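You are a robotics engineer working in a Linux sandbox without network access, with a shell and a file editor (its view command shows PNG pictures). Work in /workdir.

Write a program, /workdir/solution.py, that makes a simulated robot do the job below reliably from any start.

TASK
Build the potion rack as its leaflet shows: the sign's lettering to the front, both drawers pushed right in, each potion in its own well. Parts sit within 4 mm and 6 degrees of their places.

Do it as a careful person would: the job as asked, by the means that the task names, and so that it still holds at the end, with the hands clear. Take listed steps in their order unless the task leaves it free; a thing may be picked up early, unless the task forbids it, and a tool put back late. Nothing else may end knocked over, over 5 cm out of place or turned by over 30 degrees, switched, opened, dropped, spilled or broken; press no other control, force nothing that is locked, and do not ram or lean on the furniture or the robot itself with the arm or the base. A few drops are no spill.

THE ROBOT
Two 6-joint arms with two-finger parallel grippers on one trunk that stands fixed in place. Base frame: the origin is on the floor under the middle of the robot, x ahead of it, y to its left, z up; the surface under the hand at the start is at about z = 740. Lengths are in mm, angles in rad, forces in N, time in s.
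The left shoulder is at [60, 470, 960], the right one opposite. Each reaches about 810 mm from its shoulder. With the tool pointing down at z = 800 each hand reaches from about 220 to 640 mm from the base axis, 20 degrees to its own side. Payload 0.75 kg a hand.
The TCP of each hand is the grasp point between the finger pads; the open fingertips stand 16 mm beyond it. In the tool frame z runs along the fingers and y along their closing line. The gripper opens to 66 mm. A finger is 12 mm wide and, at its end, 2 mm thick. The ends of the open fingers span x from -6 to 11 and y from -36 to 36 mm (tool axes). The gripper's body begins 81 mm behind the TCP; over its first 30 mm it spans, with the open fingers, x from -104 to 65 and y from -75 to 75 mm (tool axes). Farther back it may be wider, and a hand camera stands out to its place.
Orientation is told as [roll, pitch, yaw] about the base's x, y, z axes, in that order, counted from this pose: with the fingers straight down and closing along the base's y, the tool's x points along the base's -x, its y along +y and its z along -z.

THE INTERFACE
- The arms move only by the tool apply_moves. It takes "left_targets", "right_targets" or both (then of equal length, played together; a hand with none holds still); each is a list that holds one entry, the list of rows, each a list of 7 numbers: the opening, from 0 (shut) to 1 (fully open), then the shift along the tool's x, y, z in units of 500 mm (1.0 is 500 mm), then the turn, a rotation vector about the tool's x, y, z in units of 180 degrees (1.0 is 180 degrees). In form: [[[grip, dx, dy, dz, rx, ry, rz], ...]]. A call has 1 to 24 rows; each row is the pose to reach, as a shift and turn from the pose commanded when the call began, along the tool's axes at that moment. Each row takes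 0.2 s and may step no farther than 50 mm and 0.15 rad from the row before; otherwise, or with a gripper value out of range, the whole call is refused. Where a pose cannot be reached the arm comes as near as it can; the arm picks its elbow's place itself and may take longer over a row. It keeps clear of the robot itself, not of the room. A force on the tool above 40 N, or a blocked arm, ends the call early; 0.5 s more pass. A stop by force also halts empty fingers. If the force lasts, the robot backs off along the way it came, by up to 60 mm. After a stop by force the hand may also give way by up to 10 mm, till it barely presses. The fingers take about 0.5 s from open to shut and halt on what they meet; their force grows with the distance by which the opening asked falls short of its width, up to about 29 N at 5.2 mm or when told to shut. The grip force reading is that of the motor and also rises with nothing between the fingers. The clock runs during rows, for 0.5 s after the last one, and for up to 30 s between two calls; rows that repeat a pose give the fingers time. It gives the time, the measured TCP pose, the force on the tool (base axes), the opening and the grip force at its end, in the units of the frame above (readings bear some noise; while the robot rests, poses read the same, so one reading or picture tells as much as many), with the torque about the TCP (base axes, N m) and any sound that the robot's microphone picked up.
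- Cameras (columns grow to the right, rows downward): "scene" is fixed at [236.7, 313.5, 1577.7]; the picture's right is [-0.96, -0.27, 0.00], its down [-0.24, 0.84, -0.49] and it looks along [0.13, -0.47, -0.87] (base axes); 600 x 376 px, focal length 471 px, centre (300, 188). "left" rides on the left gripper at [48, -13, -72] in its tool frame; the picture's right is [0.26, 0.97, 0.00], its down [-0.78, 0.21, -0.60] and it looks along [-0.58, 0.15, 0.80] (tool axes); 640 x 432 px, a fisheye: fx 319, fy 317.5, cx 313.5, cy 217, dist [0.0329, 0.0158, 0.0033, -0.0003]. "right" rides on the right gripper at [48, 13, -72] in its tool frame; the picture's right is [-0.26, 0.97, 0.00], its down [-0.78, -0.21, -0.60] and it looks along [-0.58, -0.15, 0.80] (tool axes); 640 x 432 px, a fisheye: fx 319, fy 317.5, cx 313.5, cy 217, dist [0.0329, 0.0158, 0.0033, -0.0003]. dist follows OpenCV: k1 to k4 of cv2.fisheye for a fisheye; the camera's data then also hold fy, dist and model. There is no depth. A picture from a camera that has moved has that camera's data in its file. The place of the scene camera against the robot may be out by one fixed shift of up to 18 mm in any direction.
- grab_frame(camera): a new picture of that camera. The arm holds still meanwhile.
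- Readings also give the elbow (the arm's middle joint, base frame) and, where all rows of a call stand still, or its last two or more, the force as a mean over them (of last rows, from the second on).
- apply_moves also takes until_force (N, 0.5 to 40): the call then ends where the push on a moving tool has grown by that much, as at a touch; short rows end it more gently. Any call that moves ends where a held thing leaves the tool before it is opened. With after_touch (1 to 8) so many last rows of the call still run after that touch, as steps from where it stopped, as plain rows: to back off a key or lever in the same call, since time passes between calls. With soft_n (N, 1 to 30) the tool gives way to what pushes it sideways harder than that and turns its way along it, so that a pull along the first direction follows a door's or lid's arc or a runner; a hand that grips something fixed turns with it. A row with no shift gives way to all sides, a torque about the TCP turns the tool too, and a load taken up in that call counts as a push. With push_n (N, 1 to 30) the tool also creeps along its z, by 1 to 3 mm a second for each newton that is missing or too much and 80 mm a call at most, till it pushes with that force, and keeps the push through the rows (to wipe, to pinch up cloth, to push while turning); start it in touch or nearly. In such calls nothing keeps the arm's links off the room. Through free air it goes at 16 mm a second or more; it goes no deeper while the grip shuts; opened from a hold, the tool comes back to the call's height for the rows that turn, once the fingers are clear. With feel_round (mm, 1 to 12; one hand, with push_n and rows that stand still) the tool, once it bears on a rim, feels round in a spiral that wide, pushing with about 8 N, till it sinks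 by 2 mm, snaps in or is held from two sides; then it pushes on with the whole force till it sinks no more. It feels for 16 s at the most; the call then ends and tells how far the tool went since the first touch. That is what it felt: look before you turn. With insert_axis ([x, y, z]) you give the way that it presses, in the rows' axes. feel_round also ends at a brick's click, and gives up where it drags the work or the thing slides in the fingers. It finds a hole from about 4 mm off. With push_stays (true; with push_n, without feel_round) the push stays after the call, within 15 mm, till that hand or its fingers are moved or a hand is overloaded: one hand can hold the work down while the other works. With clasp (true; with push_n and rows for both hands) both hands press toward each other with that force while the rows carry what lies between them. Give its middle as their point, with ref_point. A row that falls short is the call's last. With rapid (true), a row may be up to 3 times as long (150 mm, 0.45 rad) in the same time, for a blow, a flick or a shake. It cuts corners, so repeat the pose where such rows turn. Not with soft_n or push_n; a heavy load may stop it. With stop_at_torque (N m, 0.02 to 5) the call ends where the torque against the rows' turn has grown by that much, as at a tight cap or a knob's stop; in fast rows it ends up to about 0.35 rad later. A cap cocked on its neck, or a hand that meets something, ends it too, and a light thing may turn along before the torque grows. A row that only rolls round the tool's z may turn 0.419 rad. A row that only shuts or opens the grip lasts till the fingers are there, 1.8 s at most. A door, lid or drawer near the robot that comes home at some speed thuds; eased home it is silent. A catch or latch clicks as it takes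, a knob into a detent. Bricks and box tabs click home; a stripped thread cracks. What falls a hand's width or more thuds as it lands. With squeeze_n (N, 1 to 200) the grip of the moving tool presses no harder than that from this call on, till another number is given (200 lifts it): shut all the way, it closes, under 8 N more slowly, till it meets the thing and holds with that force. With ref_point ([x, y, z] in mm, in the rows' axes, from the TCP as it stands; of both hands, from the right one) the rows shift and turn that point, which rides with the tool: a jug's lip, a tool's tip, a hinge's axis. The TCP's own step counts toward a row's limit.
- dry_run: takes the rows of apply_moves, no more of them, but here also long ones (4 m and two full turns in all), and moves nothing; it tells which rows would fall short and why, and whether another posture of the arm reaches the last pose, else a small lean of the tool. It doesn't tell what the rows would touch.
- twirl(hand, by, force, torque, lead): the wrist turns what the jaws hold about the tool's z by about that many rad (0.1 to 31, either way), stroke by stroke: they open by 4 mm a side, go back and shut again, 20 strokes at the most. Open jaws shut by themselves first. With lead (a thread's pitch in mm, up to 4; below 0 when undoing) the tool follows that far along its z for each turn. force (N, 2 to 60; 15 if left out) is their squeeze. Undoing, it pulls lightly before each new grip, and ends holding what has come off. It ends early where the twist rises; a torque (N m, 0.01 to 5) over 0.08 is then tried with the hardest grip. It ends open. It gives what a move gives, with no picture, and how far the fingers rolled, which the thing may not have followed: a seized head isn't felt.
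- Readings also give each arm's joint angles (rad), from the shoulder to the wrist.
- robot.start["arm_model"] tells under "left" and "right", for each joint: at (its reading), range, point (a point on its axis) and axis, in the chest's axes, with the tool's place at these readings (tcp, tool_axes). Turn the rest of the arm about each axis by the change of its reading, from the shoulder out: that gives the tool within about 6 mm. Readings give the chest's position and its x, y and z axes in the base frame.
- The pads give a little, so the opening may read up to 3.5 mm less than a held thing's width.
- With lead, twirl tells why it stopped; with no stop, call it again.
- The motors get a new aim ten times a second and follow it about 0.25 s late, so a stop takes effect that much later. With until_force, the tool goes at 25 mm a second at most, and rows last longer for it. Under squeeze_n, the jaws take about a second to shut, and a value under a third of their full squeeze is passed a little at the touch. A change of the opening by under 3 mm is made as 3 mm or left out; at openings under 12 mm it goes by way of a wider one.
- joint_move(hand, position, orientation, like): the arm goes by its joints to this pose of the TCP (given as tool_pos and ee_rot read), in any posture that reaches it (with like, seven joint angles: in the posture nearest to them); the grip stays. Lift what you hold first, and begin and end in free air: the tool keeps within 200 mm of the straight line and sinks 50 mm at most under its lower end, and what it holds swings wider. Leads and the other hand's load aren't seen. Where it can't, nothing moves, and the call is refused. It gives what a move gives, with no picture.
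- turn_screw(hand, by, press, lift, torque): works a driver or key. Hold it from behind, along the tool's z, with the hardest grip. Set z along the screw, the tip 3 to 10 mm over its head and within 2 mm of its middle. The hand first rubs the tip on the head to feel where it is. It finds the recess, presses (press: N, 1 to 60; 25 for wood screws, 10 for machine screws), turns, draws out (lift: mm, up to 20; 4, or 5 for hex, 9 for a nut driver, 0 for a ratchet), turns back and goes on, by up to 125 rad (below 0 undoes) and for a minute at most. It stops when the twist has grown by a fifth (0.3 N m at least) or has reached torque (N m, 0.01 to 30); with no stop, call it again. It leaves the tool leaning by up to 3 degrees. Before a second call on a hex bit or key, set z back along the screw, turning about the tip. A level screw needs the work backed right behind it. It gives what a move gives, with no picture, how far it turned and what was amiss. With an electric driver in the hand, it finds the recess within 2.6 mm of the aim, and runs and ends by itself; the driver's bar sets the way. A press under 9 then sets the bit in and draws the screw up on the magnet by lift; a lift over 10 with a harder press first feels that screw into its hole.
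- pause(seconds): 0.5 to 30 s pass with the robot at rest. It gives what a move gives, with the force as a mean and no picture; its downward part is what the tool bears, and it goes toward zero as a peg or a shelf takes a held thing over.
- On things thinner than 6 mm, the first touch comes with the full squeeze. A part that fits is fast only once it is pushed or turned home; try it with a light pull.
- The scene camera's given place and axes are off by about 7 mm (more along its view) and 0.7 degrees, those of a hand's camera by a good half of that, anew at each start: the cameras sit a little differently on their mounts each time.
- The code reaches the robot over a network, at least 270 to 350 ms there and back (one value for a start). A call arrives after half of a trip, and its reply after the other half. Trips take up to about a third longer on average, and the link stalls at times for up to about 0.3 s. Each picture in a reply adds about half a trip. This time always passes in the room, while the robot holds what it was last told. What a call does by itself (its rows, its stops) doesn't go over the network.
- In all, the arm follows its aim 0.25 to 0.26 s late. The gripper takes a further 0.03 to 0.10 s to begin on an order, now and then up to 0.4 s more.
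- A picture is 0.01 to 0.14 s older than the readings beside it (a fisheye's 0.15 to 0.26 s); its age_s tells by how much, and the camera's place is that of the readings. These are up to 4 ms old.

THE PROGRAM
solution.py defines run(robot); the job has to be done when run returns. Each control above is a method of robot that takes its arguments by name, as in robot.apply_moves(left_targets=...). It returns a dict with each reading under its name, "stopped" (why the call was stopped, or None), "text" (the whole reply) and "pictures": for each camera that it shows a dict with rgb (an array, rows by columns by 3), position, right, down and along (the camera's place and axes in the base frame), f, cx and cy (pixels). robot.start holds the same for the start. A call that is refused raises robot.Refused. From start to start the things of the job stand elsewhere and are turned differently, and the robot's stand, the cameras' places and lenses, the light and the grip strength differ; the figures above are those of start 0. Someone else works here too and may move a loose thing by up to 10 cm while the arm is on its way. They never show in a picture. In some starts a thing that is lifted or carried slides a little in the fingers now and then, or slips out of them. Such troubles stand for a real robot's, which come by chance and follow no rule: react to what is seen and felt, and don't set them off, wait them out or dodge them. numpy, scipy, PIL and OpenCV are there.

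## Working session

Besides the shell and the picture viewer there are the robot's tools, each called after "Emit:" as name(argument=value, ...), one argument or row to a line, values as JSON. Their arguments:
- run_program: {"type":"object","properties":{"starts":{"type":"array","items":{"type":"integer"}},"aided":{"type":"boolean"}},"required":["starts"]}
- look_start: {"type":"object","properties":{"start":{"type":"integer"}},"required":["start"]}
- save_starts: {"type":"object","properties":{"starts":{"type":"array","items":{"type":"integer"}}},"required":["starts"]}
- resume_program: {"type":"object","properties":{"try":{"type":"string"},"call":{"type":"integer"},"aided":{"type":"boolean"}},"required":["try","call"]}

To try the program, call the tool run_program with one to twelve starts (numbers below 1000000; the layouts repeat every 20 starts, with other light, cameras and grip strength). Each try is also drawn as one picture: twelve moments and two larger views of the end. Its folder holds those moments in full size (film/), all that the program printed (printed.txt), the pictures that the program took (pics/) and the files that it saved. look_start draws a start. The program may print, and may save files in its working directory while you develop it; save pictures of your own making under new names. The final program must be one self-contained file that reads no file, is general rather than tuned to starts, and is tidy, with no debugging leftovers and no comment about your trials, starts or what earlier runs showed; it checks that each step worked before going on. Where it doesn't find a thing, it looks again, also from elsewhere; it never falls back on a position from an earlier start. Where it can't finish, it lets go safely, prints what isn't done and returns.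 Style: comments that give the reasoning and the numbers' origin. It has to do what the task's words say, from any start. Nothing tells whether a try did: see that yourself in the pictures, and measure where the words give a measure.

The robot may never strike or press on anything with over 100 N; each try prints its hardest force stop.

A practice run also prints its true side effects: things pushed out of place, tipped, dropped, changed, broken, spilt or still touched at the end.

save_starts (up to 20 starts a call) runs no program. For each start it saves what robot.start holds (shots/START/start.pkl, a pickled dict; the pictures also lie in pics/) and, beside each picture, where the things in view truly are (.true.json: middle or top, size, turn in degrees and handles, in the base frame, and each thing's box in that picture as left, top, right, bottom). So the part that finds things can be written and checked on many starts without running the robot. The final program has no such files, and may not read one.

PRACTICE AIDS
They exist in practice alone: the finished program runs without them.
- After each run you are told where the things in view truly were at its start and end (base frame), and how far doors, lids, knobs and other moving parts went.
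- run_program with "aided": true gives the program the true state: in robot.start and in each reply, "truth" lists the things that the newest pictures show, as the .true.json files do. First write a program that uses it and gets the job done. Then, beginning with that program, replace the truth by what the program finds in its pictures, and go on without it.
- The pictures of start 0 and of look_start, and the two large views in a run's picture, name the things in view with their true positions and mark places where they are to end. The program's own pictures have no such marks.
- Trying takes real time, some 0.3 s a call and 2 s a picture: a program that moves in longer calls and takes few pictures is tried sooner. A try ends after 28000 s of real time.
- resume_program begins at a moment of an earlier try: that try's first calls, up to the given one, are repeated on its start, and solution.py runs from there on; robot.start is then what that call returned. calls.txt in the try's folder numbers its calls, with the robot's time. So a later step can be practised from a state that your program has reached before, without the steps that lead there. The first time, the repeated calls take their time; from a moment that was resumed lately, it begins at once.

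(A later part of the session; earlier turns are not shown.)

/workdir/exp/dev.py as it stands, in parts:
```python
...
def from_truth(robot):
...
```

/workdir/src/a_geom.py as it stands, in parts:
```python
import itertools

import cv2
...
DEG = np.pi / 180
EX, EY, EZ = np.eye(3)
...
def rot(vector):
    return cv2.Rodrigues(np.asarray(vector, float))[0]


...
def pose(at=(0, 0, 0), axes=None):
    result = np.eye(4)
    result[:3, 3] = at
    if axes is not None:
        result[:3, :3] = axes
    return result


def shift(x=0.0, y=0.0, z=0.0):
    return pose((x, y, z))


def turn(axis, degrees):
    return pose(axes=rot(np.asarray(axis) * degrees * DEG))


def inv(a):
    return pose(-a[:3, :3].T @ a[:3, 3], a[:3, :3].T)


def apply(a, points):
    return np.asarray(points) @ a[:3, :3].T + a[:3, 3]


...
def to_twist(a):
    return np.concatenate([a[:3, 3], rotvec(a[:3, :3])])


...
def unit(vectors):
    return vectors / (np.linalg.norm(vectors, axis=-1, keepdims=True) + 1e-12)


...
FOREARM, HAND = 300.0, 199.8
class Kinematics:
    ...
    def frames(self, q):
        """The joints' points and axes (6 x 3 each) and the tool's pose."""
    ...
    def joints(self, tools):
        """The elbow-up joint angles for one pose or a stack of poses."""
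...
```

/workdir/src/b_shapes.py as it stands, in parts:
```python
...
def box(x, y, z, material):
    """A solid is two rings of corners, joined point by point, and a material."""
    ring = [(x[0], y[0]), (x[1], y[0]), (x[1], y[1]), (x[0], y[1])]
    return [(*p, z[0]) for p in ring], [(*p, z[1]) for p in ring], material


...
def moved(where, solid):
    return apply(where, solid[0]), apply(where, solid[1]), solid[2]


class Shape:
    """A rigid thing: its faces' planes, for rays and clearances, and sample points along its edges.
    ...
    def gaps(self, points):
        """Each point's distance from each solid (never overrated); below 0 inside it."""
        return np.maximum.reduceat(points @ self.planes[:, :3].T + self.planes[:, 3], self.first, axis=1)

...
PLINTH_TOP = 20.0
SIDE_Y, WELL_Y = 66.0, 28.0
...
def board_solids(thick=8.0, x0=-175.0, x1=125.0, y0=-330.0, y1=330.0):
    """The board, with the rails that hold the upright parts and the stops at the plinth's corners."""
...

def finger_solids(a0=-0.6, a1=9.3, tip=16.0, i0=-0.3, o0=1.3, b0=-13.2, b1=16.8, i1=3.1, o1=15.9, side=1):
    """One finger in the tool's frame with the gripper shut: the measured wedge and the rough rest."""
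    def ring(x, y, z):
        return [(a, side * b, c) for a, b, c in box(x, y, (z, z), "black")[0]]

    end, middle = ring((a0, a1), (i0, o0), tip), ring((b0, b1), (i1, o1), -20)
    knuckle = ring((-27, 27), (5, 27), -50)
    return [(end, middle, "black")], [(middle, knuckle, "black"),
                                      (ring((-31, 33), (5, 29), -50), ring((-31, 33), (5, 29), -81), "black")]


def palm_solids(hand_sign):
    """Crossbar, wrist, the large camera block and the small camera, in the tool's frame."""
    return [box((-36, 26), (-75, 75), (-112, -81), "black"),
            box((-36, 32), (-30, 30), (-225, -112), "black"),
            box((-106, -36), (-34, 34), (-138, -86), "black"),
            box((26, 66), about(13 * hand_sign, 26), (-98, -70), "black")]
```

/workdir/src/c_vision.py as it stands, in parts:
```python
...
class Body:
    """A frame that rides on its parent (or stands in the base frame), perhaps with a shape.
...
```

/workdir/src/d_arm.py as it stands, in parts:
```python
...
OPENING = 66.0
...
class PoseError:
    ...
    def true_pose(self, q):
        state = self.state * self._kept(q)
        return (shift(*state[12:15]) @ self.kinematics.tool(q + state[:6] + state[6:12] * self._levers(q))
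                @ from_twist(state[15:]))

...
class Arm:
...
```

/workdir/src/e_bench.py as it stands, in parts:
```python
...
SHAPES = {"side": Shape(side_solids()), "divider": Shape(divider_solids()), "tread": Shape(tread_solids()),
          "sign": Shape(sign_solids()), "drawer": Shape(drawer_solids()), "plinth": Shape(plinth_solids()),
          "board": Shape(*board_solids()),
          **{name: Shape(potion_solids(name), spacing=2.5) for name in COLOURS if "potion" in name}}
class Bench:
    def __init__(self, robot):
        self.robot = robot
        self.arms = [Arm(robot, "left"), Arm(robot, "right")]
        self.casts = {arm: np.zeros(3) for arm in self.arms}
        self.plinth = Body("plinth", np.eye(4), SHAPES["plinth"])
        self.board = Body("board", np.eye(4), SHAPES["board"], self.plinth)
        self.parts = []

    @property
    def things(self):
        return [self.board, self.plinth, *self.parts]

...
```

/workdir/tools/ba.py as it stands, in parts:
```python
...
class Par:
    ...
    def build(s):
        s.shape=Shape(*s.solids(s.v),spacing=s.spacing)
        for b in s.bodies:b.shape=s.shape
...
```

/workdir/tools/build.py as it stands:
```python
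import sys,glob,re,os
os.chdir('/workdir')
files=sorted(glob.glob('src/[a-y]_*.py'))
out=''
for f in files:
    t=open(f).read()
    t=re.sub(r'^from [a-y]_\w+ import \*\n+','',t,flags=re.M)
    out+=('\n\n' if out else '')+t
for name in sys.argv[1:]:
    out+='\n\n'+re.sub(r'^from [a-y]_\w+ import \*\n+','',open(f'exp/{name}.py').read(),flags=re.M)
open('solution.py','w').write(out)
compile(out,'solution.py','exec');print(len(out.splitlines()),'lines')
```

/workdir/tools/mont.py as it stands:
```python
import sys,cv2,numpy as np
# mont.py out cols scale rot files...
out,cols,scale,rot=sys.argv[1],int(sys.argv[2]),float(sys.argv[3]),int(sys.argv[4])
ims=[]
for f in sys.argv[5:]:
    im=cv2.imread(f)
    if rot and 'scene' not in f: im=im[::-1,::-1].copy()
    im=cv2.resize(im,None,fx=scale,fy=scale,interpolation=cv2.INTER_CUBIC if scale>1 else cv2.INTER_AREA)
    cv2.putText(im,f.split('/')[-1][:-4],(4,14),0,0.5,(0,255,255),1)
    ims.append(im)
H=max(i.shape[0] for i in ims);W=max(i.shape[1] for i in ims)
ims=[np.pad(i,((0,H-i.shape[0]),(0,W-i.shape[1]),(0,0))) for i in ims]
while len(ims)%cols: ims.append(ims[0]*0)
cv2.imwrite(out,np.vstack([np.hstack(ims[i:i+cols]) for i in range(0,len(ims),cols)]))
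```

```bash
cd /workdir && head -38 runs/009_start7/printed.txt; ls runs/009_start7 | head -50 | tr '\n' ' '; ./py tools/mont.py tmp/a.png 3 0.62 0 runs/009_start7/fit0{01,03,04,05,06,07,08,12,21}*.jpg
```

```text
left (953, np.float64(0.9055613850996852)) [ 0.8 -1.2 -0.8  0.8 -1.8  0.6]
right (1292, np.float64(0.9512383900928792)) [ 5.7  5.7 -5.9 -4.1  1.3 -0.2]
q [0.2 0.5 1.8 0.6 0.8 1.3]
(36, np.float64(0.8611111111111112)) [458.  264.  749.    0.1  -0.1 -90.1]
(77, np.float64(0.8311688311688312)) [457.8 264.1 749.    0.   -0.1 -90. ]
pre [ 0.7 -0.2  0.3  0.1  0.2 -0.4]
w 6.9
hold (87, np.float64(0.4942528735632184)) [-1.   0.1 -0.   0.5  0.4 -0.2] [0.2 0.1 0.2 0.1 0.2 0.1]
hover vertex [-2.5 11.6 25.2] rot [-0.7 -7.5  0.3] hold [-1.1 -0.1 -0.2  0.2  0.5 -0.1] F [ 0.9 -0.2  1.1] w 6.9 (87, np.float64(0.4827586206896552))
hover vertex [-0.6 14.5  3.2] rot [ 0.2 -7.9  0.2] hold [-1.1 -0.1 -0.2  0.2  0.5 -0.1] F [0.4 0.4 1.4] w 6.9 (87, np.float64(0.47126436781609193))
F0 vertex [-0.4 14.5 -0.2] rot [ 0.3 -8.   0.3] hold [-1.1 -0.1 -0.2  0.2  0.5 -0.1] F [-0.6  0.5  1.2] w 6.9 (87, np.float64(0.4827586206896552))
F1 vertex [ 0.  14.3 -0.6] rot [ 0.2 -8.2  0.1] hold [-1.1 -0.1 -0.2  0.2  0.5 -0.1] F [-0.3 -0.6  5.2] w 6.9 (87, np.float64(0.4482758620689655))
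F2 vertex [ 0.2 14.3 -0.6] rot [ 0.2 -8.3 -0. ] hold [-1.2 -0.1 -0.3  0.1  0.6 -0.1] F [-0.4 -1.   5.4] w 6.9 (87, np.float64(0.4367816091954023))
F4 vertex [ 0.5 14.2 -0.7] rot [ 0.3 -8.  -0.5] hold [-1.3 -0.  -0.2  0.3  0.9 -0.2] F [ 0.2 -1.2 13. ] w 6.9 (87, np.float64(0.4482758620689655))
F6 vertex [ 0.2 14.4 -0.7] rot [ 0.1 -7.8 -0.4] hold [-1.4 -0.2 -0.3  0.   0.9 -0.1] F [ 0.6 -0.7 13.8] w 6.9 (87, np.float64(0.4367816091954023))
F9 vertex [ 0.1 14.5 -0.8] rot [ 0.2 -7.7 -0.6] hold [-1.5 -0.2 -0.4  0.   1.1 -0.1] F [ 0.8 -0.9 18.9] w 6.9 (88, np.float64(0.45454545454545453))
F12 vertex [-0.3 14.7 -0.7] rot [ 0.2 -7.  -0.7] hold [-1.9 -0.2 -0.5 -0.1  1.8 -0. ] F [ 2.9 -4.2 20.9] w 6.9 (87, np.float64(0.4482758620689655))
F16 vertex [-1.  15.1 -0.8] rot [-0.2 -5.4 -0.4] hold [-2.7 -0.3 -0.8 -0.3  3.3  0.1] F [ 3.3 -3.2 20.8] w 6.9 (83, np.float64(0.4578313253012048))
up vertex [ 0.2 15.1 20.4] rot [ 0.4 -7.1  0.1] hold [-3.4 -0.3 -1.  -0.3  4.5  0.1] F [ 1.7 -4.1 -2.2] w 6.9 (83, np.float64(0.46987951807228917))
hover vertex [ 8.5  3.4 16.5] rot [-0.  -7.8 -0. ] hold [-3.5 -0.3 -1.1 -0.2  4.5  0. ] F [-0.8  3.9  0.3] w 6.9 (83, np.float64(0.4578313253012048))
hover vertex [8.  4.7 2.3] rot [ 0.  -7.9 -0.1] hold [-3.5 -0.3 -1.1 -0.1  4.6 -0. ] F [-0.5  0.2  1.2] w 6.9 (83, np.float64(0.43373493975903615))
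F2 y5 vertex [ 7.6  5.9 -0.6] rot [ 0.2 -8.   0. ] hold [-3.6 -0.2 -1.1 -0.1  4.6 -0. ] F [ 0.7 -1.   5. ] w 6.9 (83, np.float64(0.4457831325301205))
F2 y4 vertex [ 7.7  5.8 -0.6] rot [ 0.3 -8.  -0.2] hold [-3.6 -0.2 -1.1 -0.1  4.6 -0. ] F [-1.6  0.9  7. ] w 6.9 
F2 y3 vertex [ 7.8  5.7 -0.6] rot [ 0.3 -8.1 -0.1] hold [-3.6 -0.2 -1.1 -0.1  4.6 -0. ] F [-1.2  2.6  6.7] w 6.9 
F2 y2 vertex [ 7.6  5.3 -0.6] rot [ 0.3 -8.  -0.2] hold [-3.6 -0.2 -1.1 -0.1  4.6 -0. ] F [-2.1  4.6  6. ] w 6.9 
F2 y1 vertex [ 7.7  4.9 -0.6] rot [ 0.4 -8.  -0. ] hold [-3.6 -0.2 -1.1 -0.1  4.6 -0. ] F [-1.9  4.3  7.3] w 6.9 
F2 y0 vertex [ 7.9  4.5 -0.7] rot [ 0.5 -8.  -0.1] hold [-3.6 -0.2 -1.1  0.1  4.7 -0.1] F [-1.9  4.5  6.9] w 6.9 (83, np.float64(0.43373493975903615))
F2 y-1 vertex [ 8.2  3.4 -0.9] rot [ 0.5 -8.  -0.1] hold [-3.6 -0.2 -1.1  0.1  4.7 -0.1] F [-1.1  4.6  6.2] w 6.9 
F2 y-2 vertex [ 8.1  3.  -0.9] rot [ 0.6 -8.  -0.1] hold [-3.6 -0.2 -1.1  0.1  4.7 -0.1] F [-1.   4.9  5.1] w 6.9 
F2 y-3 vertex [ 8.2  2.3 -1. ] rot [ 0.7 -7.9 -0.2] hold [-3.6 -0.2 -1.1  0.1  4.7 -0.1] F [-1.9  4.1  6.3] w 6.9 
F2 y-4 vertex [ 8.   2.2 -0.8] rot [ 0.8 -7.9 -0.2] hold [-3.7 -0.1 -1.2  0.3  4.7 -0.2] F [-1.3  3.3  6.6] w 6.9 (84, np.float64(0.40476190476190477))
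F2 y-6 vertex [ 3.9 -0.2 -7.6] rot [ 1.1 -7.2 -0.3] hold [-3.7 -0.1 -1.2  0.3  4.7 -0.2] F [-1.   5.3  1.1] w 6.9 
F2 y-8 vertex [ 4.6  0.2 -9.1] rot [ 1.4 -7.1  0. ] hold [-3.7  0.  -1.2  0.3  4.7 -0.1] F [-1.7  6.1  0.9] w 6.9 (74, np.float64(0.3918918918918919))
up vertex [ 3.5 -0.7 15.9] rot [ 1.5 -7.1 -0.2] hold [-3.7 -0.1 -1.2  0.2  4.7 -0.2] F [ 0.1  0.5 -2.5] w 6.9 (83, np.float64(0.37349397590361444))
hover vertex [ 9.5  5.7 15.6] rot [ 0. -8. -0.] hold [-3.7 -0.1 -1.1  0.2  4.7 -0.2] F [ 2.3 -4.  -1.1] w 6.9 (84, np.float64(0.4642857142857143))
hover vertex [8.3 6.2 2.4] rot [ 0.  -8.   0.4] hold [-3.7 -0.1 -1.2  0.2  4.7 -0.1] F [1.  0.7 1.2] w 6.9 (82, np.float64(0.4146341463414634))
F4 y5 vertex [ 7.7  6.6 -0.8] rot [ 0.2 -8.  -0.1] hold [-3.7 -0.1 -1.2  0.2  4.8 -0.2] F [-1.   0.5  9.7] w 6.9 (83, np.float64(0.43373493975903615))
F4 y4 vertex [ 7.9  6.3 -0.8] rot [ 0.3 -8.1 -0.2] hold [-3.7 -0.1 -1.2  0.2  4.8 -0.2] F [-0.3  0.3 10. ] w 6.9 
calls.txt film film.png fit001_left.jpg fit002_right.jpg fit003_left.jpg fit004_left.jpg fit005_left.jpg fit006_left.jpg fit007_left.jpg fit008_left.jpg fit009_left.jpg fit010_left.jpg fit011_left.jpg fit012_left.jpg fit013_left.jpg fit014_left.jpg fit015_left.jpg fit016_left.jpg fit017_left.jpg fit018_left.jpg fit019_left.jpg fit020_left.jpg fit021_left.jpg fit022_left.jpg fit023_left.jpg fit024_left.jpg fit025_left.jpg fit026_left.jpg fit027_left.jpg fit028_left.jpg fit029_left.jpg fit030_left.jpg fit031_left.jpg pics printed.txt sights.pkl solution.py 
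```

View /workdir/tmp/a.png

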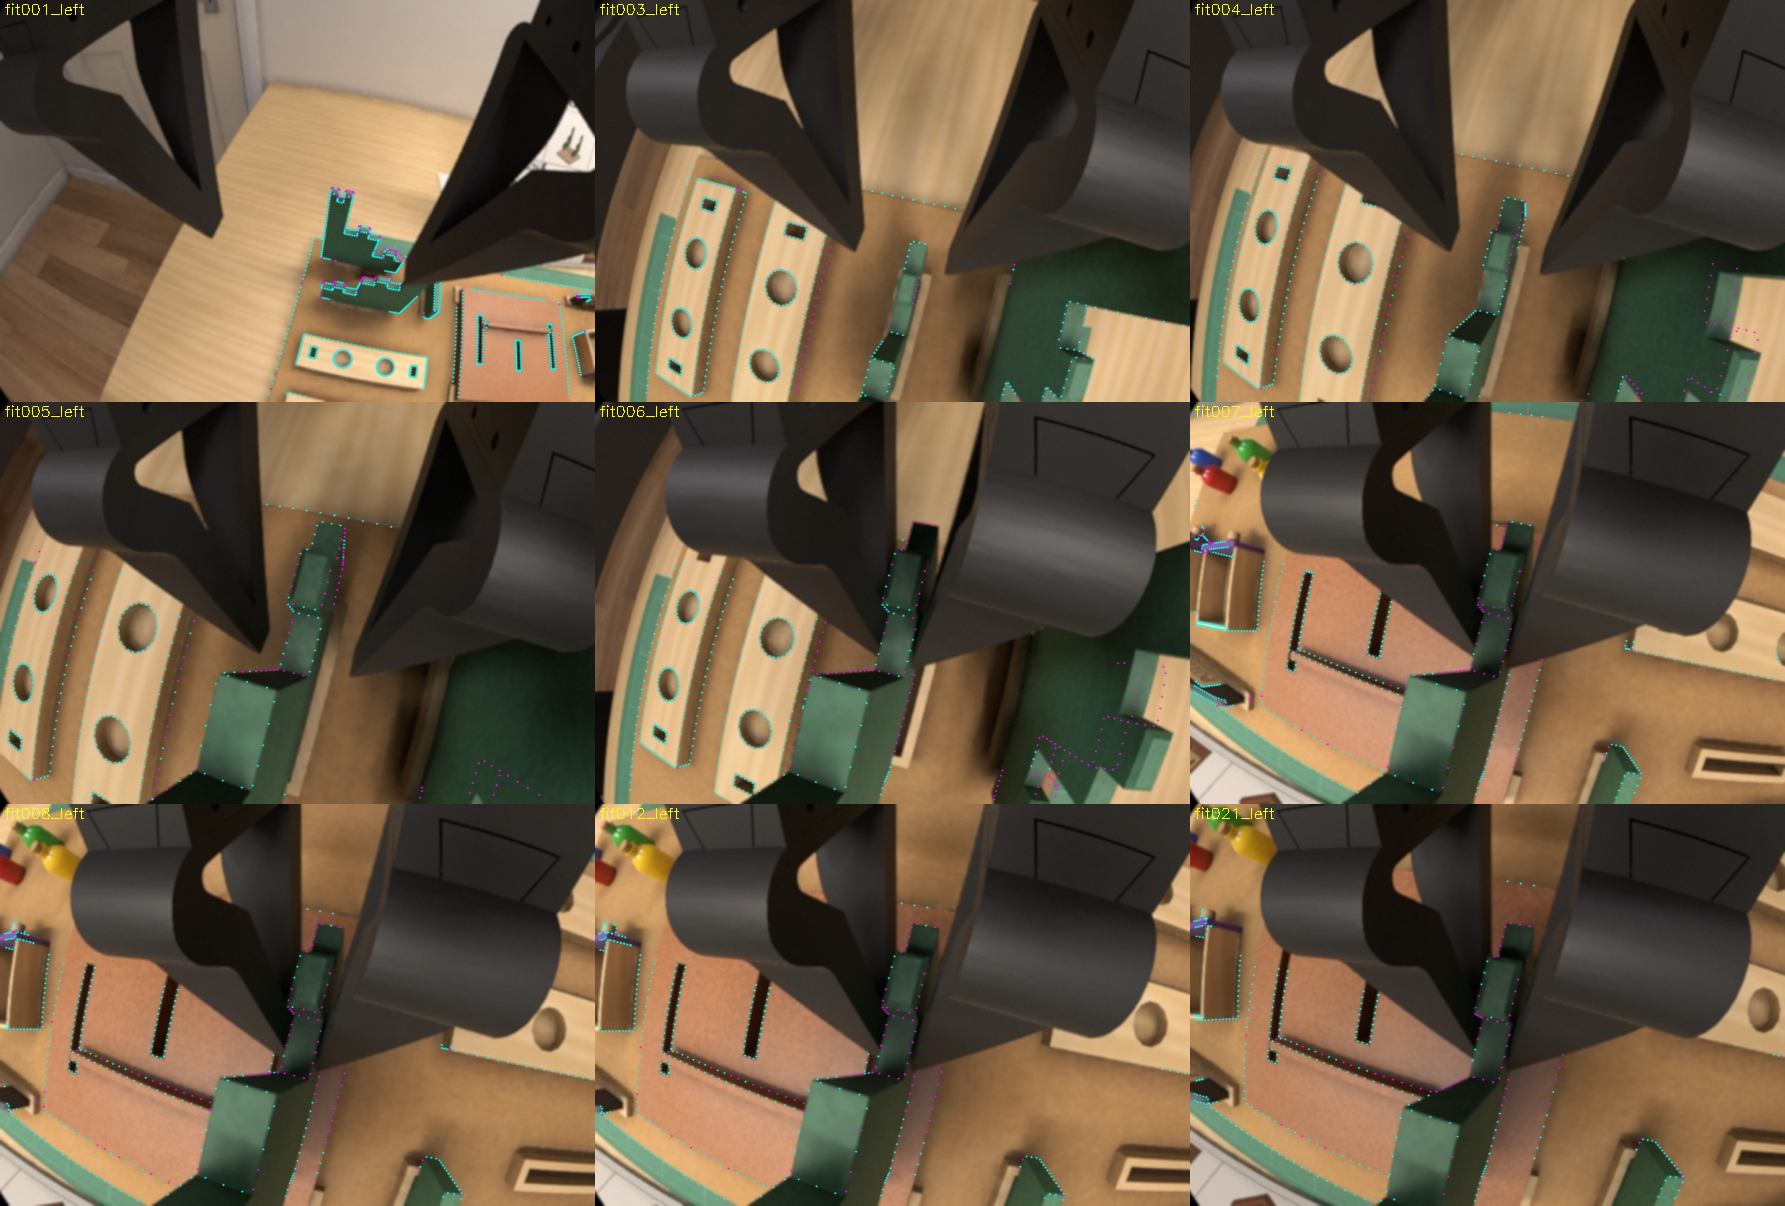

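```bash
cd /workdir
cat > src/f_plan.py <<'E'
from e_bench import *

# ----------------------------------------------------------------------------
# Grasps, clearances and paths
# ----------------------------------------------------------------------------

PINCH = np.array([4.4, 0, 11])  # the middle of the patch with which the fingertips hold, in the tool's frame
FAR = 25.0  # gaps beyond this aren't worked out


def gap(shape, where, other, other_where):
    """The distance between two shapes; below 0 where they overlap."""
    relative, least = inv(other_where) @ where, FAR
    if np.linalg.norm(apply(relative, shape.middle) - other.middle) < shape.radius + other.radius + FAR:
        for a, b, a_in_b in (shape, other, relative), (other, shape, inv(relative)):
            points = apply(a_in_b, a.wires)
            points = points[((points > b.low - FAR) & (points < b.high + FAR)).all(1)]
            least = min(least, b.gaps(points).min(initial=FAR))
    return least


@functools.lru_cache(None)
def hand_shape(hand_sign, opening):
    fingers = [moved(shift(y=side * opening / 2), solid) for side in (-1, 1) for solid in sum(finger_solids(side=side), [])]
    return Shape([], fingers + palm_solids(hand_sign))


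class Grasp:
    """The tool's pose in a part's frame. flaw rates it for carrying, seating_flaw for fitting the part in."""

    def __init__(self, tool, width, flaw, seating_flaw):
        self.tool, self.width, self.flaw, self.seating_flaw = tool, width, flaw, seating_flaw
        self.pinch = apply(tool, PINCH)
        self.wide, self.loose = int(min(width + 18, OPENING)), int(min(width + 10, OPENING))


# Where each kind of part can be pinched: the point, the closing line, the width, and the two flaws.
# Only one of the places that a part's symmetry makes alike is listed.
NEVER = np.inf
PINCHES = {
    "side": [((x, 0, z), EY, 8, flaw, seating) for x, z, flaw, seating in (
        (-42, 36, 0.6, 0.3), (-22, 38, 0.3, 0), (0, 55, 0, 0.5), (2, 78, 0, 1.5), (22, 50, 0, 0.3), (22, 76, 0, 1),
        (44, 40, 0.3, 0.6), (44, 70, 0.2, 1.5), (44, 105, 0.2, 6), (44, 138, 0.3, NEVER))]
    + [((44, 0, z), EX, 24, 2, NEVER) for z in (112, 135)],
    "divider": [((x, 0, z), EY, 8, 0, seating) for x, z, seating in ((0, 36, 0.3), (-12, 36, 0), (-24, 34, 0.2))]
    + [((0, 0, 31), EZ, 35, 3, NEVER), ((0, 0, 24), EZ, 49, 2, NEVER)],
    "tread": [((0, y, 8), EX, 42, flaw, seating) for y, flaw, seating in ((0, 0, 0), (20, 0.1, 0), (40, 0.3, 0.3), (66, 0.8, NEVER))]
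    + [((0, 66, 7), EZ, 14, 1, NEVER)],
    "sign": [((0, y, z), EX, 6, abs(y) / 80, abs(y) / 60) for y, z in ((0, 27), (-24, 26), (24, 26), (-48, 25), (48, 25), (-72, 22), (72, 22))]
    + [((0, y, 18), EZ, 36, 2, NEVER) for y in (-50, 0, 50)],
    "drawer": [((-19, 0, 21), EY, 56.4, 0.2, 0), ((6, 0, 21), EY, 56.4, 0, 3)]
    + [((6, y, 23), EY, 3, 1, NEVER) for y in (-26.7, 26.7)],
    "potion": [((0, 0, 21), EY, 22, 0, 0), ((0, 0, 44), EY, 9.4, 1, 2)],
}
SYMMETRIES = {"divider": 2, "tread": 2, "potion": 24}  # turns about z that leave a part the same


@functools.lru_cache(None)
def grasps_of(name):
    """All ways of coming at the pinches, every 15 degrees, in which the hand clears the part itself."""
    found = []
    for point, across, width, flaw, seating_flaw in PINCHES[name.split()[-1]]:
        for angle, sign in itertools.product(range(0, 360, 15), (1, -1)):
            along = rot(across * angle * DEG) @ np.roll(across, 1)
            tool = pose(point, np.column_stack([np.cross(sign * across, along), sign * across, along])) @ shift(*-PINCH)
            grasp = Grasp(tool, width, flaw, seating_flaw)
            room = min(gap(hand_shape(0, grasp.wide), tool @ shift(z=-back), SHAPES[name], np.eye(4)) for back in (0, 20, 45))
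            if room > 4 and gap(hand_shape(0, int(width + 3)), tool, SHAPES[name], np.eye(4)) > 0.3:
                found.append(grasp)
    return found


def symmetries_of(name):
    count = SYMMETRIES.get(name.split()[-1], 1)
    return [turn(EZ, 360 * k / count) for k in range(count)]


def posture_flaw(arm, tools):
    """Rates the postures for a stack of tool poses; infinite where the arm can't work in them."""
    q = arm.kinematics.joints(tools) - arm.error.state[:6]
    stretch, wrist = arm.kinematics.stretch(tools), q[..., 4] / DEG
    margin = np.minimum(q - arm.kinematics.limits[:, 0], arm.kinematics.limits[:, 1] - q).min(-1)
    # The arm is straight at 606 mm. A straight wrist is singular, and a folded one nears the forearm.
    flaw = (np.maximum(stretch - 555, 0) / 25) ** 2 + (np.maximum(45 - wrist, 0) / 12) ** 2
    flaw = flaw + (np.maximum(wrist - 92, 0) / 12) ** 2 + 0.1 * q[..., 3] ** 2 + 0.03 * q[..., 5] ** 2
    return np.where((stretch < 596) & (wrist > 22) & (wrist < 112) & (margin > 0.12), flaw, np.inf)


def crowding(arm, opening, tools, obstacles):
    """Rates how near the hand comes to the obstacles in these poses; infinite where it might touch."""
    shape, flaw = hand_shape(arm.kinematics.hand_sign, opening), 0.0
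    for body in obstacles:
        where = body.pose
        least = min(gap(shape, tool, body.shape, where) for tool in tools)
        if least < (2 if body.name in ("board", "plinth") else 3.5):
            return np.inf
        flaw += (max(12 - least, 0) / 5) ** 2 * (0.3 if body.name in ("board", "plinth") else 1)
    return flaw


def forearm_points(arm, q):
    points = arm.kinematics.frames(q + arm.error.state[:6])[0]
    return np.linspace(points[2], points[3], 8)


def room_at(bench, arm, q):
    """The least gap between the arm, with what it holds, and all else."""
    tool, other = arm.error.true_pose(q), bench.other(arm)
    moving = [(hand_shape(arm.kinematics.hand_sign, int(max(arm.opening, arm.width))), tool)]
    if arm.held:
        moving.append((arm.held.shape, tool @ arm.held.local))
    obstacles = bench.obstacles(arm.held) + other.bodies
    least = min(gap(*mover, body.shape, body.pose) for mover in moving for body in obstacles)
    # A forearm is taken as 40 mm in radius.
    own, others = forearm_points(arm, q), forearm_points(other, other.q)
    least = min([least, np.linalg.norm(own[:, None] - others, axis=2).min() - 80]
                + [shape.gaps(apply(inv(where), others)).min() - 40 for shape, where in moving]
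                + [body.shape.gaps(apply(inv(body.pose), own)).min() - 40 for body in obstacles])
    return least


def raised(arm, q, height):
    """The posture so much higher, drawn in toward the shoulder as far as the reach asks for."""
    tool = shift(z=height) @ arm.kinematics.tool(q)
    inward = unit((arm.kinematics.shoulder - apply(tool, (0, 0, -HAND))) * (1, 1, 0))
    for _ in range(30):
        if arm.kinematics.stretch(tool) > 590:
            tool = shift(*8 * inward) @ tool
    return arm.kinematics.joints(tool)


def plan_path(bench, arm, goal):
    """Postures, one to a row, that lead to the goal posture: straight if there is room, else over the top."""
    def spaced(*corners):
        path = []
        for a, b in zip(corners, corners[1:]):
            steps = int(np.abs((b - a) / (0.05, 0.05, 0.07, 0.1, 0.1, 0.12)).max()) + 1
            path.extend(np.linspace(a, b, steps + 1)[1:])
        return path

    def has_room(path, wanted):
        # Near its two ends, a path needn't have more room than the ends have.
        for k in random.permutation(len(path)):
            needed = min(wanted, ends[0] - 1 + 2 * k, ends[1] - 1 + 2 * (len(path) - 1 - k))
            if path[k][4] < 0.25 or room_at(bench, arm, path[k]) < needed:
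                return False
        return True

    random, start = np.random.default_rng(0), arm.q
    ends = room_at(bench, arm, start), room_at(bench, arm, goal)
    heights = sorted(itertools.product((0, 50, 110, 180), repeat=2), key=sum)
    for wanted, strays in (20, 0), (20, 1), (12, 0), (12, 3), (6, 3):
        for (first, last), _ in itertools.product(heights, range(max(strays, 1))):
            corners = [start] + [raised(arm, start, first)] * (first > 0) + [raised(arm, goal, last)] * (last > 0) + [goal]
            if strays:
                k = 1 + (first > 0)
                corners.insert(k, (corners[k - 1] + corners[k]) / 2 + random.normal((0, -0.3, 0, 0, 0, 0), (0.25, 0.2, 0.25, 0.4, 0.3, 0.7)))
            limits = arm.kinematics.limits
            if all(((q > limits[:, 0]) & (q < limits[:, 1])).all() for q in corners[1:]) and has_room(spaced(*corners), wanted):
                return spaced(*corners)
    return None
E
python3 - <<'E'
p='/workdir/src/a_geom.py';t=open(p).read()
t=t.replace("import itertools\n","import functools\nimport itertools\n")
open(p,'w').write(t)
p='/workdir/src/b_shapes.py';t=open(p).read()
t=t.replace('''def finger_solids''','''def surroundings_solids():
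    """Room that is left alone, in the rack's frame: the bench, the leaflet's place and a towel's."""
    leaflet = [box((back, 420), (-480, 480), (z, z), "wood")[0] for back, z in ((140, -9), (205, 270))]
    return [box((-260, 420), (-700, 700), (-60, -9), "wood"), (*leaflet, "wood"), box((40, 240), (-640, -345), (-9, 70), "wood")]


def finger_solids''')
open(p,'w').write(t)
p='/workdir/src/e_bench.py';t=open(p).read()
t=t.replace('''"board": Shape(*board_solids()),''','''"board": Shape(*board_solids()), "surroundings": Shape([], surroundings_solids()),''')
t=t.replace('''        self.parts = []
''','''        self.surroundings = Body("surroundings", np.eye(4), SHAPES["surroundings"], self.plinth)
        self.parts = []

    def other(self, arm):
        return self.arms[1 - self.arms.index(arm)]

    def obstacles(self, but=None):
        return [body for body in [*self.things, self.surroundings] if body is not but]
''')
open(p,'w').write(t)
E
cat > tools/off.py <<'E'
import sys; sys.path.insert(0,'/workdir/src')
import glob,importlib,os
mod=os.path.basename(sorted(glob.glob('/workdir/src/[a-y]_*.py'))[-1])[:-3]
exec(f'from {mod} import *')
import pickle,json,time
np.set_printoptions(precision=1,suppress=True,linewidth=200)
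KIND={'stepped side':'side','drawer divider':'divider','bottle tread':'tread','herb drawer':'drawer','potions sign':'sign'}
def truthpose(t): return shift(t['centre'][0],t['centre'][1],t['foot_top_z'][0])@turn(EZ,t['yaw']+90)
def tw(T): t=to_twist(T);return np.r_[t[:3],t[3:]/DEG]
def alltruth(st):
    th={}
    for c in ['scene','left','right']:
        for t in json.load(open(f'/workdir/shots/{st}/pics/000_{c}.true.json'))['things']: th[(t['name'],tuple(t['centre']))]=t
    return list(th.values())
class Fake:
    def __init__(s,st): s.start=pickle.load(open(f'/workdir/shots/{st}/start.pkl','rb'))
def offline(st):
    b=Bench(Fake(st));T=alltruth(st)
    for t in T:
        n=KIND.get(t['name'],t['name'])
        if n=='potion rack plinth': b.plinth.local=truthpose(t)
        elif n in SHAPES: b.parts.append(Body(n,truthpose(t),SHAPES[n]))
    if not any(p.name=='divider' for p in b.parts): b.parts.append(Body('divider',b.plinth.pose@shift(60,148,0),SHAPES['divider']))
    return b
E
cat > tmp/t.py <<'E'
from off import *
for n in ('side','divider','tread','sign','drawer','red potion'):
    t=time.time();print(n,len(grasps_of(n)),time.time()-t,len(SHAPES[n].wires))
print(len(hand_shape(1,30).wires),len(SHAPES['board'].wires),len(SHAPES['surroundings'].wires))
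b=offline(7);t=time.time();print(room_at(b,b.arms[0],b.arms[0].q),time.time()-t)
t=time.time();print(room_at(b,b.arms[0],b.arms[0].q),time.time()-t)
E
./py tmp/t.py
```

```text
side 348 0.34723734855651855 329
divider 192 0.34812259674072266 100
tread 191 0.2283644676208496 176
sign 240 0.2540097236633301 164
drawer 118 0.11621260643005371 317
red potion 72 0.06019401550292969 166
728 1260 2410
25.0 0.007967948913574219
25.0 0.0014553070068359375
```

```bash
cd /workdir && cat > src/g_route.py <<'E'
from f_plan import *

# ----------------------------------------------------------------------------
# Which hand takes a part how, and whether it has to change hands on the way
# ----------------------------------------------------------------------------

LIFT = 35.0  # clears the 12 mm rails and the 14 mm slots with room to spare
STAND_OFF = 60.0  # from so far back along the fingers the camera has the whole pinch in view
STANDS_ALONE = ("tread", "drawer", "potion")


class Hold:
    """An arm with a grasp. The part is relabelled by twin, one of its symmetries; way is how it is fitted in."""

    def __init__(self, flaw, arm, grasp, twin=np.eye(4), way=None):
        self.flaw, self.arm, self.grasp, self.twin, self.way = flaw, arm, grasp, twin, way


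def best_holds(bench, part, where, pairs, ways, opening):
    """For each pair of arm and grasp, the best twin and way at this pose of the part; best first.

    A way is a list of displacements, in the part's axes, through which the part is to pass.
    """
    obstacles, holds = bench.obstacles(part), []
    options = list(itertools.product(symmetries_of(part.name), ways))
    twins = np.array([twin for twin, _ in options])
    passing = np.array([[where @ step for step in way.steps] for _, way in options])
    backs = np.array([shift(z=-back) for back in (0, 25, STAND_OFF)])
    for arm, grasp in pairs:
        tools = twins @ grasp.tool
        free, carried = (where @ tools)[:, None] @ backs, passing @ tools[:, None]
        flaws = posture_flaw(arm, np.concatenate([free, carried], 1))
        flaws = (flaws.max(1) + flaws[:, 0]) / 2 + [way.flaw(apply(twin, grasp.pinch)) for twin, way in options]
        best = Hold(np.inf, arm, grasp)
        for k in np.argsort(flaws)[:12]:
            if flaws[k] < best.flaw - 0.1:
                flaw = flaws[k] + crowding(arm, getattr(grasp, opening), free[k], obstacles)
                if flaw < best.flaw:
                    flaw += crowding(arm, int(grasp.width), carried[k], obstacles) / 2
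                if flaw < best.flaw:
                    best = Hold(flaw, arm, grasp, *options[k])
        if best.flaw < np.inf:
            holds.append(best)
    return sorted(holds, key=lambda hold: hold.flaw)


class Upward:
    steps = [shift(z=LIFT)]

    def __init__(self, where):
        self.steps = [inv(where) @ shift(z=LIFT) @ where]

    def flaw(self, pinch):
        return 0.0


def pickups(bench, part, where, pairs=None):
    pairs = pairs or list(itertools.product(bench.arms, grasps_of(part.name)))
    holds = best_holds(bench, part, where, pairs, [Upward(where)], "wide")
    for hold in holds:
        hold.flaw += hold.grasp.flaw
    return sorted(holds, key=lambda hold: hold.flaw)


def seatings(bench, part, place, pairs):
    pairs = [(arm, grasp) for arm, grasp in pairs if grasp.seating_flaw < NEVER]
    holds = best_holds(bench, part, place.pose, pairs, place.ways, "loose")
    for hold in holds:
        hold.flaw += hold.grasp.seating_flaw
    return sorted(holds, key=lambda hold: hold.flaw)


def meeting(bench, part, giver, taker, twin):
    """The best pose of the part in the air for passing it on, with its flaw; None if the hands would clash."""
    given, taken = giver.grasp.tool, twin @ taker.grasp.tool
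    hands = [hand_shape(hold.arm.kinematics.hand_sign, hold.grasp.wide) for hold in (giver, taker)]
    room = min(gap(hands[0], given @ shift(z=-a), hands[1], taken @ shift(z=-b)) for a, b in ((0, 0), (25, 0), (0, 25)))
    if room < 12 or given[:3, 2] @ taken[:3, 2] > 0.45:
        return None
    # The hands come from their own sides. The turn about the line between them and the place are free.
    across = unit(given[:3, 2] - taken[:3, 2]) * giver.arm.kinematics.hand_sign
    other = unit(np.cross(across, np.roll(given[:3, 1], 1) + 0.1 * given[:3, 0]))
    centred = inv(pose((given[:3, 3] + taken[:3, 3]) / 2, np.column_stack([other, across, np.cross(other, across)])))
    wheres = np.array([shift(x, y, z) @ turn(EX, roll) @ turn(EY, angle) @ centred
                       for x, y, z, roll, angle in itertools.product((300, 360, 420), (-60, 0, 60), (900, 950, 1000),
                                                                     (-25, 0, 25), range(0, 360, 30))])
    flaws = (wheres[:, 2, 3] - 900) / 500 + (max(20 - room, 0) / 5) ** 2
    for hold, tool in (giver, given), (taker, taken):
        flaws = flaws + np.maximum(*(posture_flaw(hold.arm, wheres @ tool @ shift(z=-back)) for back in (0, STAND_OFF)))
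    for k in np.argsort(flaws)[:60]:
        moving = [(part.shape, wheres[k])] + [(hand, wheres[k] @ tool @ shift(z=-back))
                                              for hand, tool in zip(hands, (given, taken)) for back in (0, STAND_OFF)]
        if flaws[k] < np.inf and all(gap(*mover, body.shape, body.pose) >= FAR for mover in moving for body in bench.obstacles(part)):
            return flaws[k], wheres[k]
    return None


def free_spots(bench, part):
    """Upright poses on the board that leave the part well clear of all else, the handiest first."""
    yaws = {"tread": (0, 30, 60, 90, 120, 150), "drawer": (0, 60, -60)}.get(part.name, (0,))
    spots = [bench.board.pose @ shift(x, y) @ turn(EZ, yaw)
             for x in range(-155, 0, 15) for y in range(-300, 301, 30) for yaw in yaws]
    spots.sort(key=lambda spot: np.hypot(spot[0, 3] - 330, spot[1, 3]))
    board = bench.board.shape
    for spot in spots:
        corners = apply(inv(bench.board.pose) @ spot, part.shape.corners)[:, :2]
        if ((corners > board.low[:2] + 3) & (corners < board.high[:2] - 3)).all() and all(
                gap(part.shape, spot, body.shape, body.pose) > 18 for body in bench.things[1:] if body is not part):
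            if gap(part.shape, shift(z=4) @ spot, board, bench.board.pose) > 3.9:
                yield spot


class Route:
    """The next moves for a part: its first hold, then straight to its seat, to the other hand or to a spot."""

    def __init__(self, flaw, first, seat=None, taker=None, meeting=None, spot=None):
        self.flaw, self.first, self.seat, self.taker, self.meeting, self.spot = flaw, first, seat, taker, meeting, spot


def plan_route(bench, part, place):
    everything = list(itertools.product(bench.arms, grasps_of(part.name)))
    holder = next((arm for arm in bench.arms if arm.held is part), None)
    firsts = [Hold(0.0, holder, holder.grasp)] if holder else pickups(bench, part, part.pose)
    seats = seatings(bench, part, place, everything + ([(holder, holder.grasp)] if holder else []))
    seat_of = {(seat.arm, seat.grasp): seat for seat in seats}
    routes = [Route(first.flaw + seat_of[first.arm, first.grasp].flaw, first, seat=seat_of[first.arm, first.grasp])
              for first in firsts if (first.arm, first.grasp) in seat_of]
    best = min(routes, key=lambda route: route.flaw, default=Route(np.inf, None))
    upright = holder or part.pose[2, 2] > 0.9

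    # Setting a part down is safer than passing it through the air, so it counts as the smaller flaw.
    if firsts and seats and upright and part.name.split()[-1] in STANDS_ALONE and best.flaw > firsts[0].flaw + seats[0].flaw + 3:
        few = [[hold for arm in bench.arms for hold in [h for h in holds if h.arm is arm][:8]] for holds in (firsts, seats)]
        for spot in itertools.islice(free_spots(bench, part), 30):
            legs = []
            for holds in few:
                before = {(hold.arm, hold.grasp): hold for hold in holds}
                legs.append(min(((there.flaw + before[there.arm, there.grasp].flaw, before[there.arm, there.grasp], there)
                                 for there in pickups(bench, part, spot, list(before))), key=lambda leg: leg[0], default=(np.inf,)))
            if legs[0][0] + legs[1][0] + 3 < best.flaw:
                best = Route(legs[0][0] + legs[1][0] + 3, legs[0][1], spot=spot @ legs[0][2].twin)

    pairs = sorted(((first.flaw + seat.flaw + 4, k, n) for k, first in enumerate(firsts[:150]) for n, seat in enumerate(seats)
                    if first.arm is not seat.arm))
    twins, met = symmetries_of(part.name), 0
    for flaw, k, n in pairs[:3000]:
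        for twin in twins[::max(len(twins) // 4, 1)] if flaw < best.flaw and met < 25 else ():
            found = meeting(bench, part, firsts[k], seats[n], twin)
            met += found is not None
            if found and flaw + found[0] < best.flaw:
                best = Route(flaw + found[0], firsts[k], taker=Hold(0.0, seats[n].arm, seats[n].grasp, twin), meeting=found[1])
    return best if best.first else None
E
cat > src/h_places.py <<'E'
from g_route import *

# ----------------------------------------------------------------------------
# The places in the rack and the ways into them
# ----------------------------------------------------------------------------


def displaced(pivot, change):
    """A shift (mm) and a turn (degrees, as a rotation vector) about a pivot."""
    return shift(*(np.add(pivot, change[:3]))) @ pose(axes=rot(np.multiply(change[3:], DEG))) @ shift(*np.negative(pivot))


class Way:
    """A part comes in tilted, so that one corner, the pivot, enters first. entry is its displacement as that
    corner meets the opening; it is a little to the side on which the corner is sure to be over the opening."""

    def __init__(self, pivot, entry, side, inward=-EZ, end=np.zeros(3)):
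        self.pivot, self.entry, self.side, self.inward = np.array(pivot, float), np.array(entry, float), side, inward
        hover = self.entry - np.concatenate([inward * 20, np.zeros(3)])
        self.steps = [displaced(pivot, hover), displaced(pivot, self.entry)]

    def flaw(self, pinch):
        """Pressing on a corner twists the part in the fingers the more, the farther off to the side they hold it."""
        return (np.linalg.norm(np.cross(pinch - self.pivot, self.inward)) / 60) ** 2


class Place:
    def __init__(self, title, name, at, ways):
        self.title, self.name, self.local, self.ways = title, name, shift(*at), ways


def plate_ways(front, back):
    return [Way((x, 0, 0), (-4 * end, 1.2, 14, 3, 7 * end, 0), end) for x, end in ((front, -1), (back, 1))]


def tread_ways():
    return [Way((0, SIDE_Y * end, 0), (1.3 * tip, 1.3 * end, 12.7, -3.5 * end, 5 * tip, 0), (tip, end))
            for end in (-1, 1) for tip in (-1, 1)]


def sign_ways():
    return [Way((0, SIDE_Y * end, 0), (-1.2 * tip, 0, 12.3, -3 * end, 5 * tip, 0), (tip, end)) for end in (-1, 1) for tip in (-1, 1)]


def drawer_ways(side):
    return [Way((42, 28.2 * side, 0), (-43, -1.5 * side, 1, 0, 0, -4 * side), side, EX)]


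def potion_ways():
    return [Way(11 * toward, (*(-2 * toward[:2]), 9, *(7 * np.cross(EZ, toward))), toward) for toward in (EX, EY, -EX, -EY)]


def rack_places():
    """The leaflet's steps 2 to 9 in its order; left and right are as seen from the front."""
    low, high, well = 56.0, 98.0, 5.0
    return [Place("left side", "side", (6, SIDE_Y, 6), plate_ways(-36, 34)),
            Place("right side", "side", (6, -SIDE_Y, 6), plate_ways(-36, 34)),
            Place("divider", "divider", (-13, 0, 6), plate_ways(-22, 22)),
            Place("lower tread", "tread", (-29, 0, low), tread_ways()),
            Place("upper tread", "tread", (15, 0, high), tread_ways()),
            Place("sign", "sign", (50, 0, 158), sign_ways()),
            Place("left drawer", "drawer", (-19, 33, PLINTH_TOP), drawer_ways(1)),
            Place("right drawer", "drawer", (-19, -33, PLINTH_TOP), drawer_ways(-1)),
            Place("blue potion", "blue potion", (15, WELL_Y, high + well), potion_ways()),
            Place("green potion", "green potion", (15, -WELL_Y, high + well), potion_ways()),
            Place("red potion", "red potion", (-29, WELL_Y, low + well), potion_ways()),
            Place("yellow potion", "yellow potion", (-29, -WELL_Y, low + well), potion_ways())]
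E
cat > tmp/plan.py <<'E'
from off import *
def desc(h,where=None):
    g=h.grasp;s=f"{h.arm.name[0].upper()} {h.flaw:.1f} p{g.pinch.round()}"
    if where is not None:
        T=where@h.twin@g.tool;s+=f" z{(T[:3,2]*10).round()} cam{(T[:3,0]*10).round()} str{h.arm.kinematics.stretch(T):.0f}"
    return s.replace('. ',' ').replace('.]',']').replace('  ',' ')
for st in map(int,sys.argv[1:]):
    b=offline(st);print('--- start',st,b.plinth.pose[:2,3]);left=list(b.parts)
    for pl in rack_places():
        pl.pose=b.plinth.pose@pl.local;t=time.time()
        c=[p for p in left if p.name==pl.name]
        rs=[(plan_route(b,p,pl),p) for p in c];rs=[x for x in rs if x[0]]
        if not rs: print(pl.title,'NO ROUTE');p=c[0]
        else:
            r,p=min(rs,key=lambda x:x[0].flaw)
            s=f"{pl.title:13s} {r.flaw:5.1f} {time.time()-t:4.1f}s {desc(r.first,p.pose)}"
            if r.seat: s+=' -> '+desc(r.seat,pl.pose)
            elif r.taker: s+=' HANDOVER '+desc(seatings(b,p,pl,[(r.taker.arm,r.taker.grasp)])[0],pl.pose)
            else:
                p.local=r.spot;r2=plan_route(b,p,pl);s+=f' SPOT {r.spot[:2,3].round()} '+(desc(r2.seat,pl.pose) if r2.seat else '???')
            print(s,flush=True)
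        left.remove(p);p.local=pl.pose
E
./py tmp/plan.py 7 6 > tmp/o1 & ./py tmp/plan.py 2 4 > tmp/o2; wait; cat tmp/o1 tmp/o2
```

```text
--- start 7 [428.  20.]
--- start 2 [ 478. -130.]Traceback (most recent call last):
  File "/workdir/tmp/plan.py", line 12, in <module>
    rs=[(plan_route(b,p,pl),p) for p in c];rs=[x for x in rs if x[0]]
         ~~~~~~~~~~^^^^^^^^
  File "/workdir/src/g_route.py", line 123, in plan_route
    firsts = [Hold(0.0, holder, holder.grasp)] if holder else pickups(bench, part, part.pose)
                                                              ~~~~~~~^^^^^^^^^^^^^^^^^^^^^^^^
  File "/workdir/src/g_route.py", line 59, in pickups
    holds = best_holds(bench, part, where, pairs, [Upward(where)], "wide")
  File "/workdir/src/g_route.py", line 32, in best_holds
    flaws = posture_flaw(arm, np.concatenate([free, carried], 1))
  File "/workdir/src/f_plan.py", line 80, in posture_flaw
    q = arm.kinematics.joints(tools) - arm.error.state[:6]
        ~~~~~~~~~~~~~~~~~~~~~^^^^^^^
  File "/workdir/src/a_geom.py", line 125, in joints
    forearm = Rotation.from_euler("ZY", np.stack([heading, lean + bend], -1)).as_matrix()
              ~~~~~~~~~~~~~~~~~~~^^^^^^^^^^^^^^^^^^^^^^^^^^^^^^^^^^^^^^^^^^^^
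  File "scipy/spatial/transform/_rotation.pyx", line 1428, in scipy.spatial.transform._rotation.Rotation.from_euler
  File "scipy/spatial/transform/_rotation.pyx", line 541, in scipy.spatial.transform._rotation._format_angles
ValueError: Expected `angles` to be at most 2-dimensional with width equal to number of axes specified, got (1, 4, 2) for shape
Traceback (most recent call last):
  File "/workdir/tmp/plan.py", line 12, in <module>
    rs=[(plan_route(b,p,pl),p) for p in c];rs=[x for x in rs if x[0]]
         ~~~~~~~~~~^^^^^^^^
  File "/workdir/src/g_route.py", line 123, in plan_route
    firsts = [Hold(0.0, holder, holder.grasp)] if holder else pickups(bench, part, part.pose)
                                                              ~~~~~~~^^^^^^^^^^^^^^^^^^^^^^^^
  File "/workdir/src/g_route.py", line 59, in pickups
    holds = best_holds(bench, part, where, pairs, [Upward(where)], "wide")
  File "/workdir/src/g_route.py", line 32, in best_holds
    flaws = posture_flaw(arm, np.concatenate([free, carried], 1))
  File "/workdir/src/f_plan.py", line 80, in posture_flaw
    q = arm.kinematics.joints(tools) - arm.error.state[:6]
        ~~~~~~~~~~~~~~~~~~~~~^^^^^^^
  File "/workdir/src/a_geom.py", line 125, in joints
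    forearm = Rotation.from_euler("ZY", np.stack([heading, lean + bend], -1)).as_matrix()
              ~~~~~~~~~~~~~~~~~~~^^^^^^^^^^^^^^^^^^^^^^^^^^^^^^^^^^^^^^^^^^^^
  File "scipy/spatial/transform/_rotation.pyx", line 1428, in scipy.spatial.transform._rotation.Rotation.from_euler
  File "scipy/spatial/transform/_rotation.pyx", line 541, in scipy.spatial.transform._rotation._format_angles
ValueError: Expected `angles` to be at most 2-dimensional with width equal to number of axes specified, got (1, 4, 2) for shape
```

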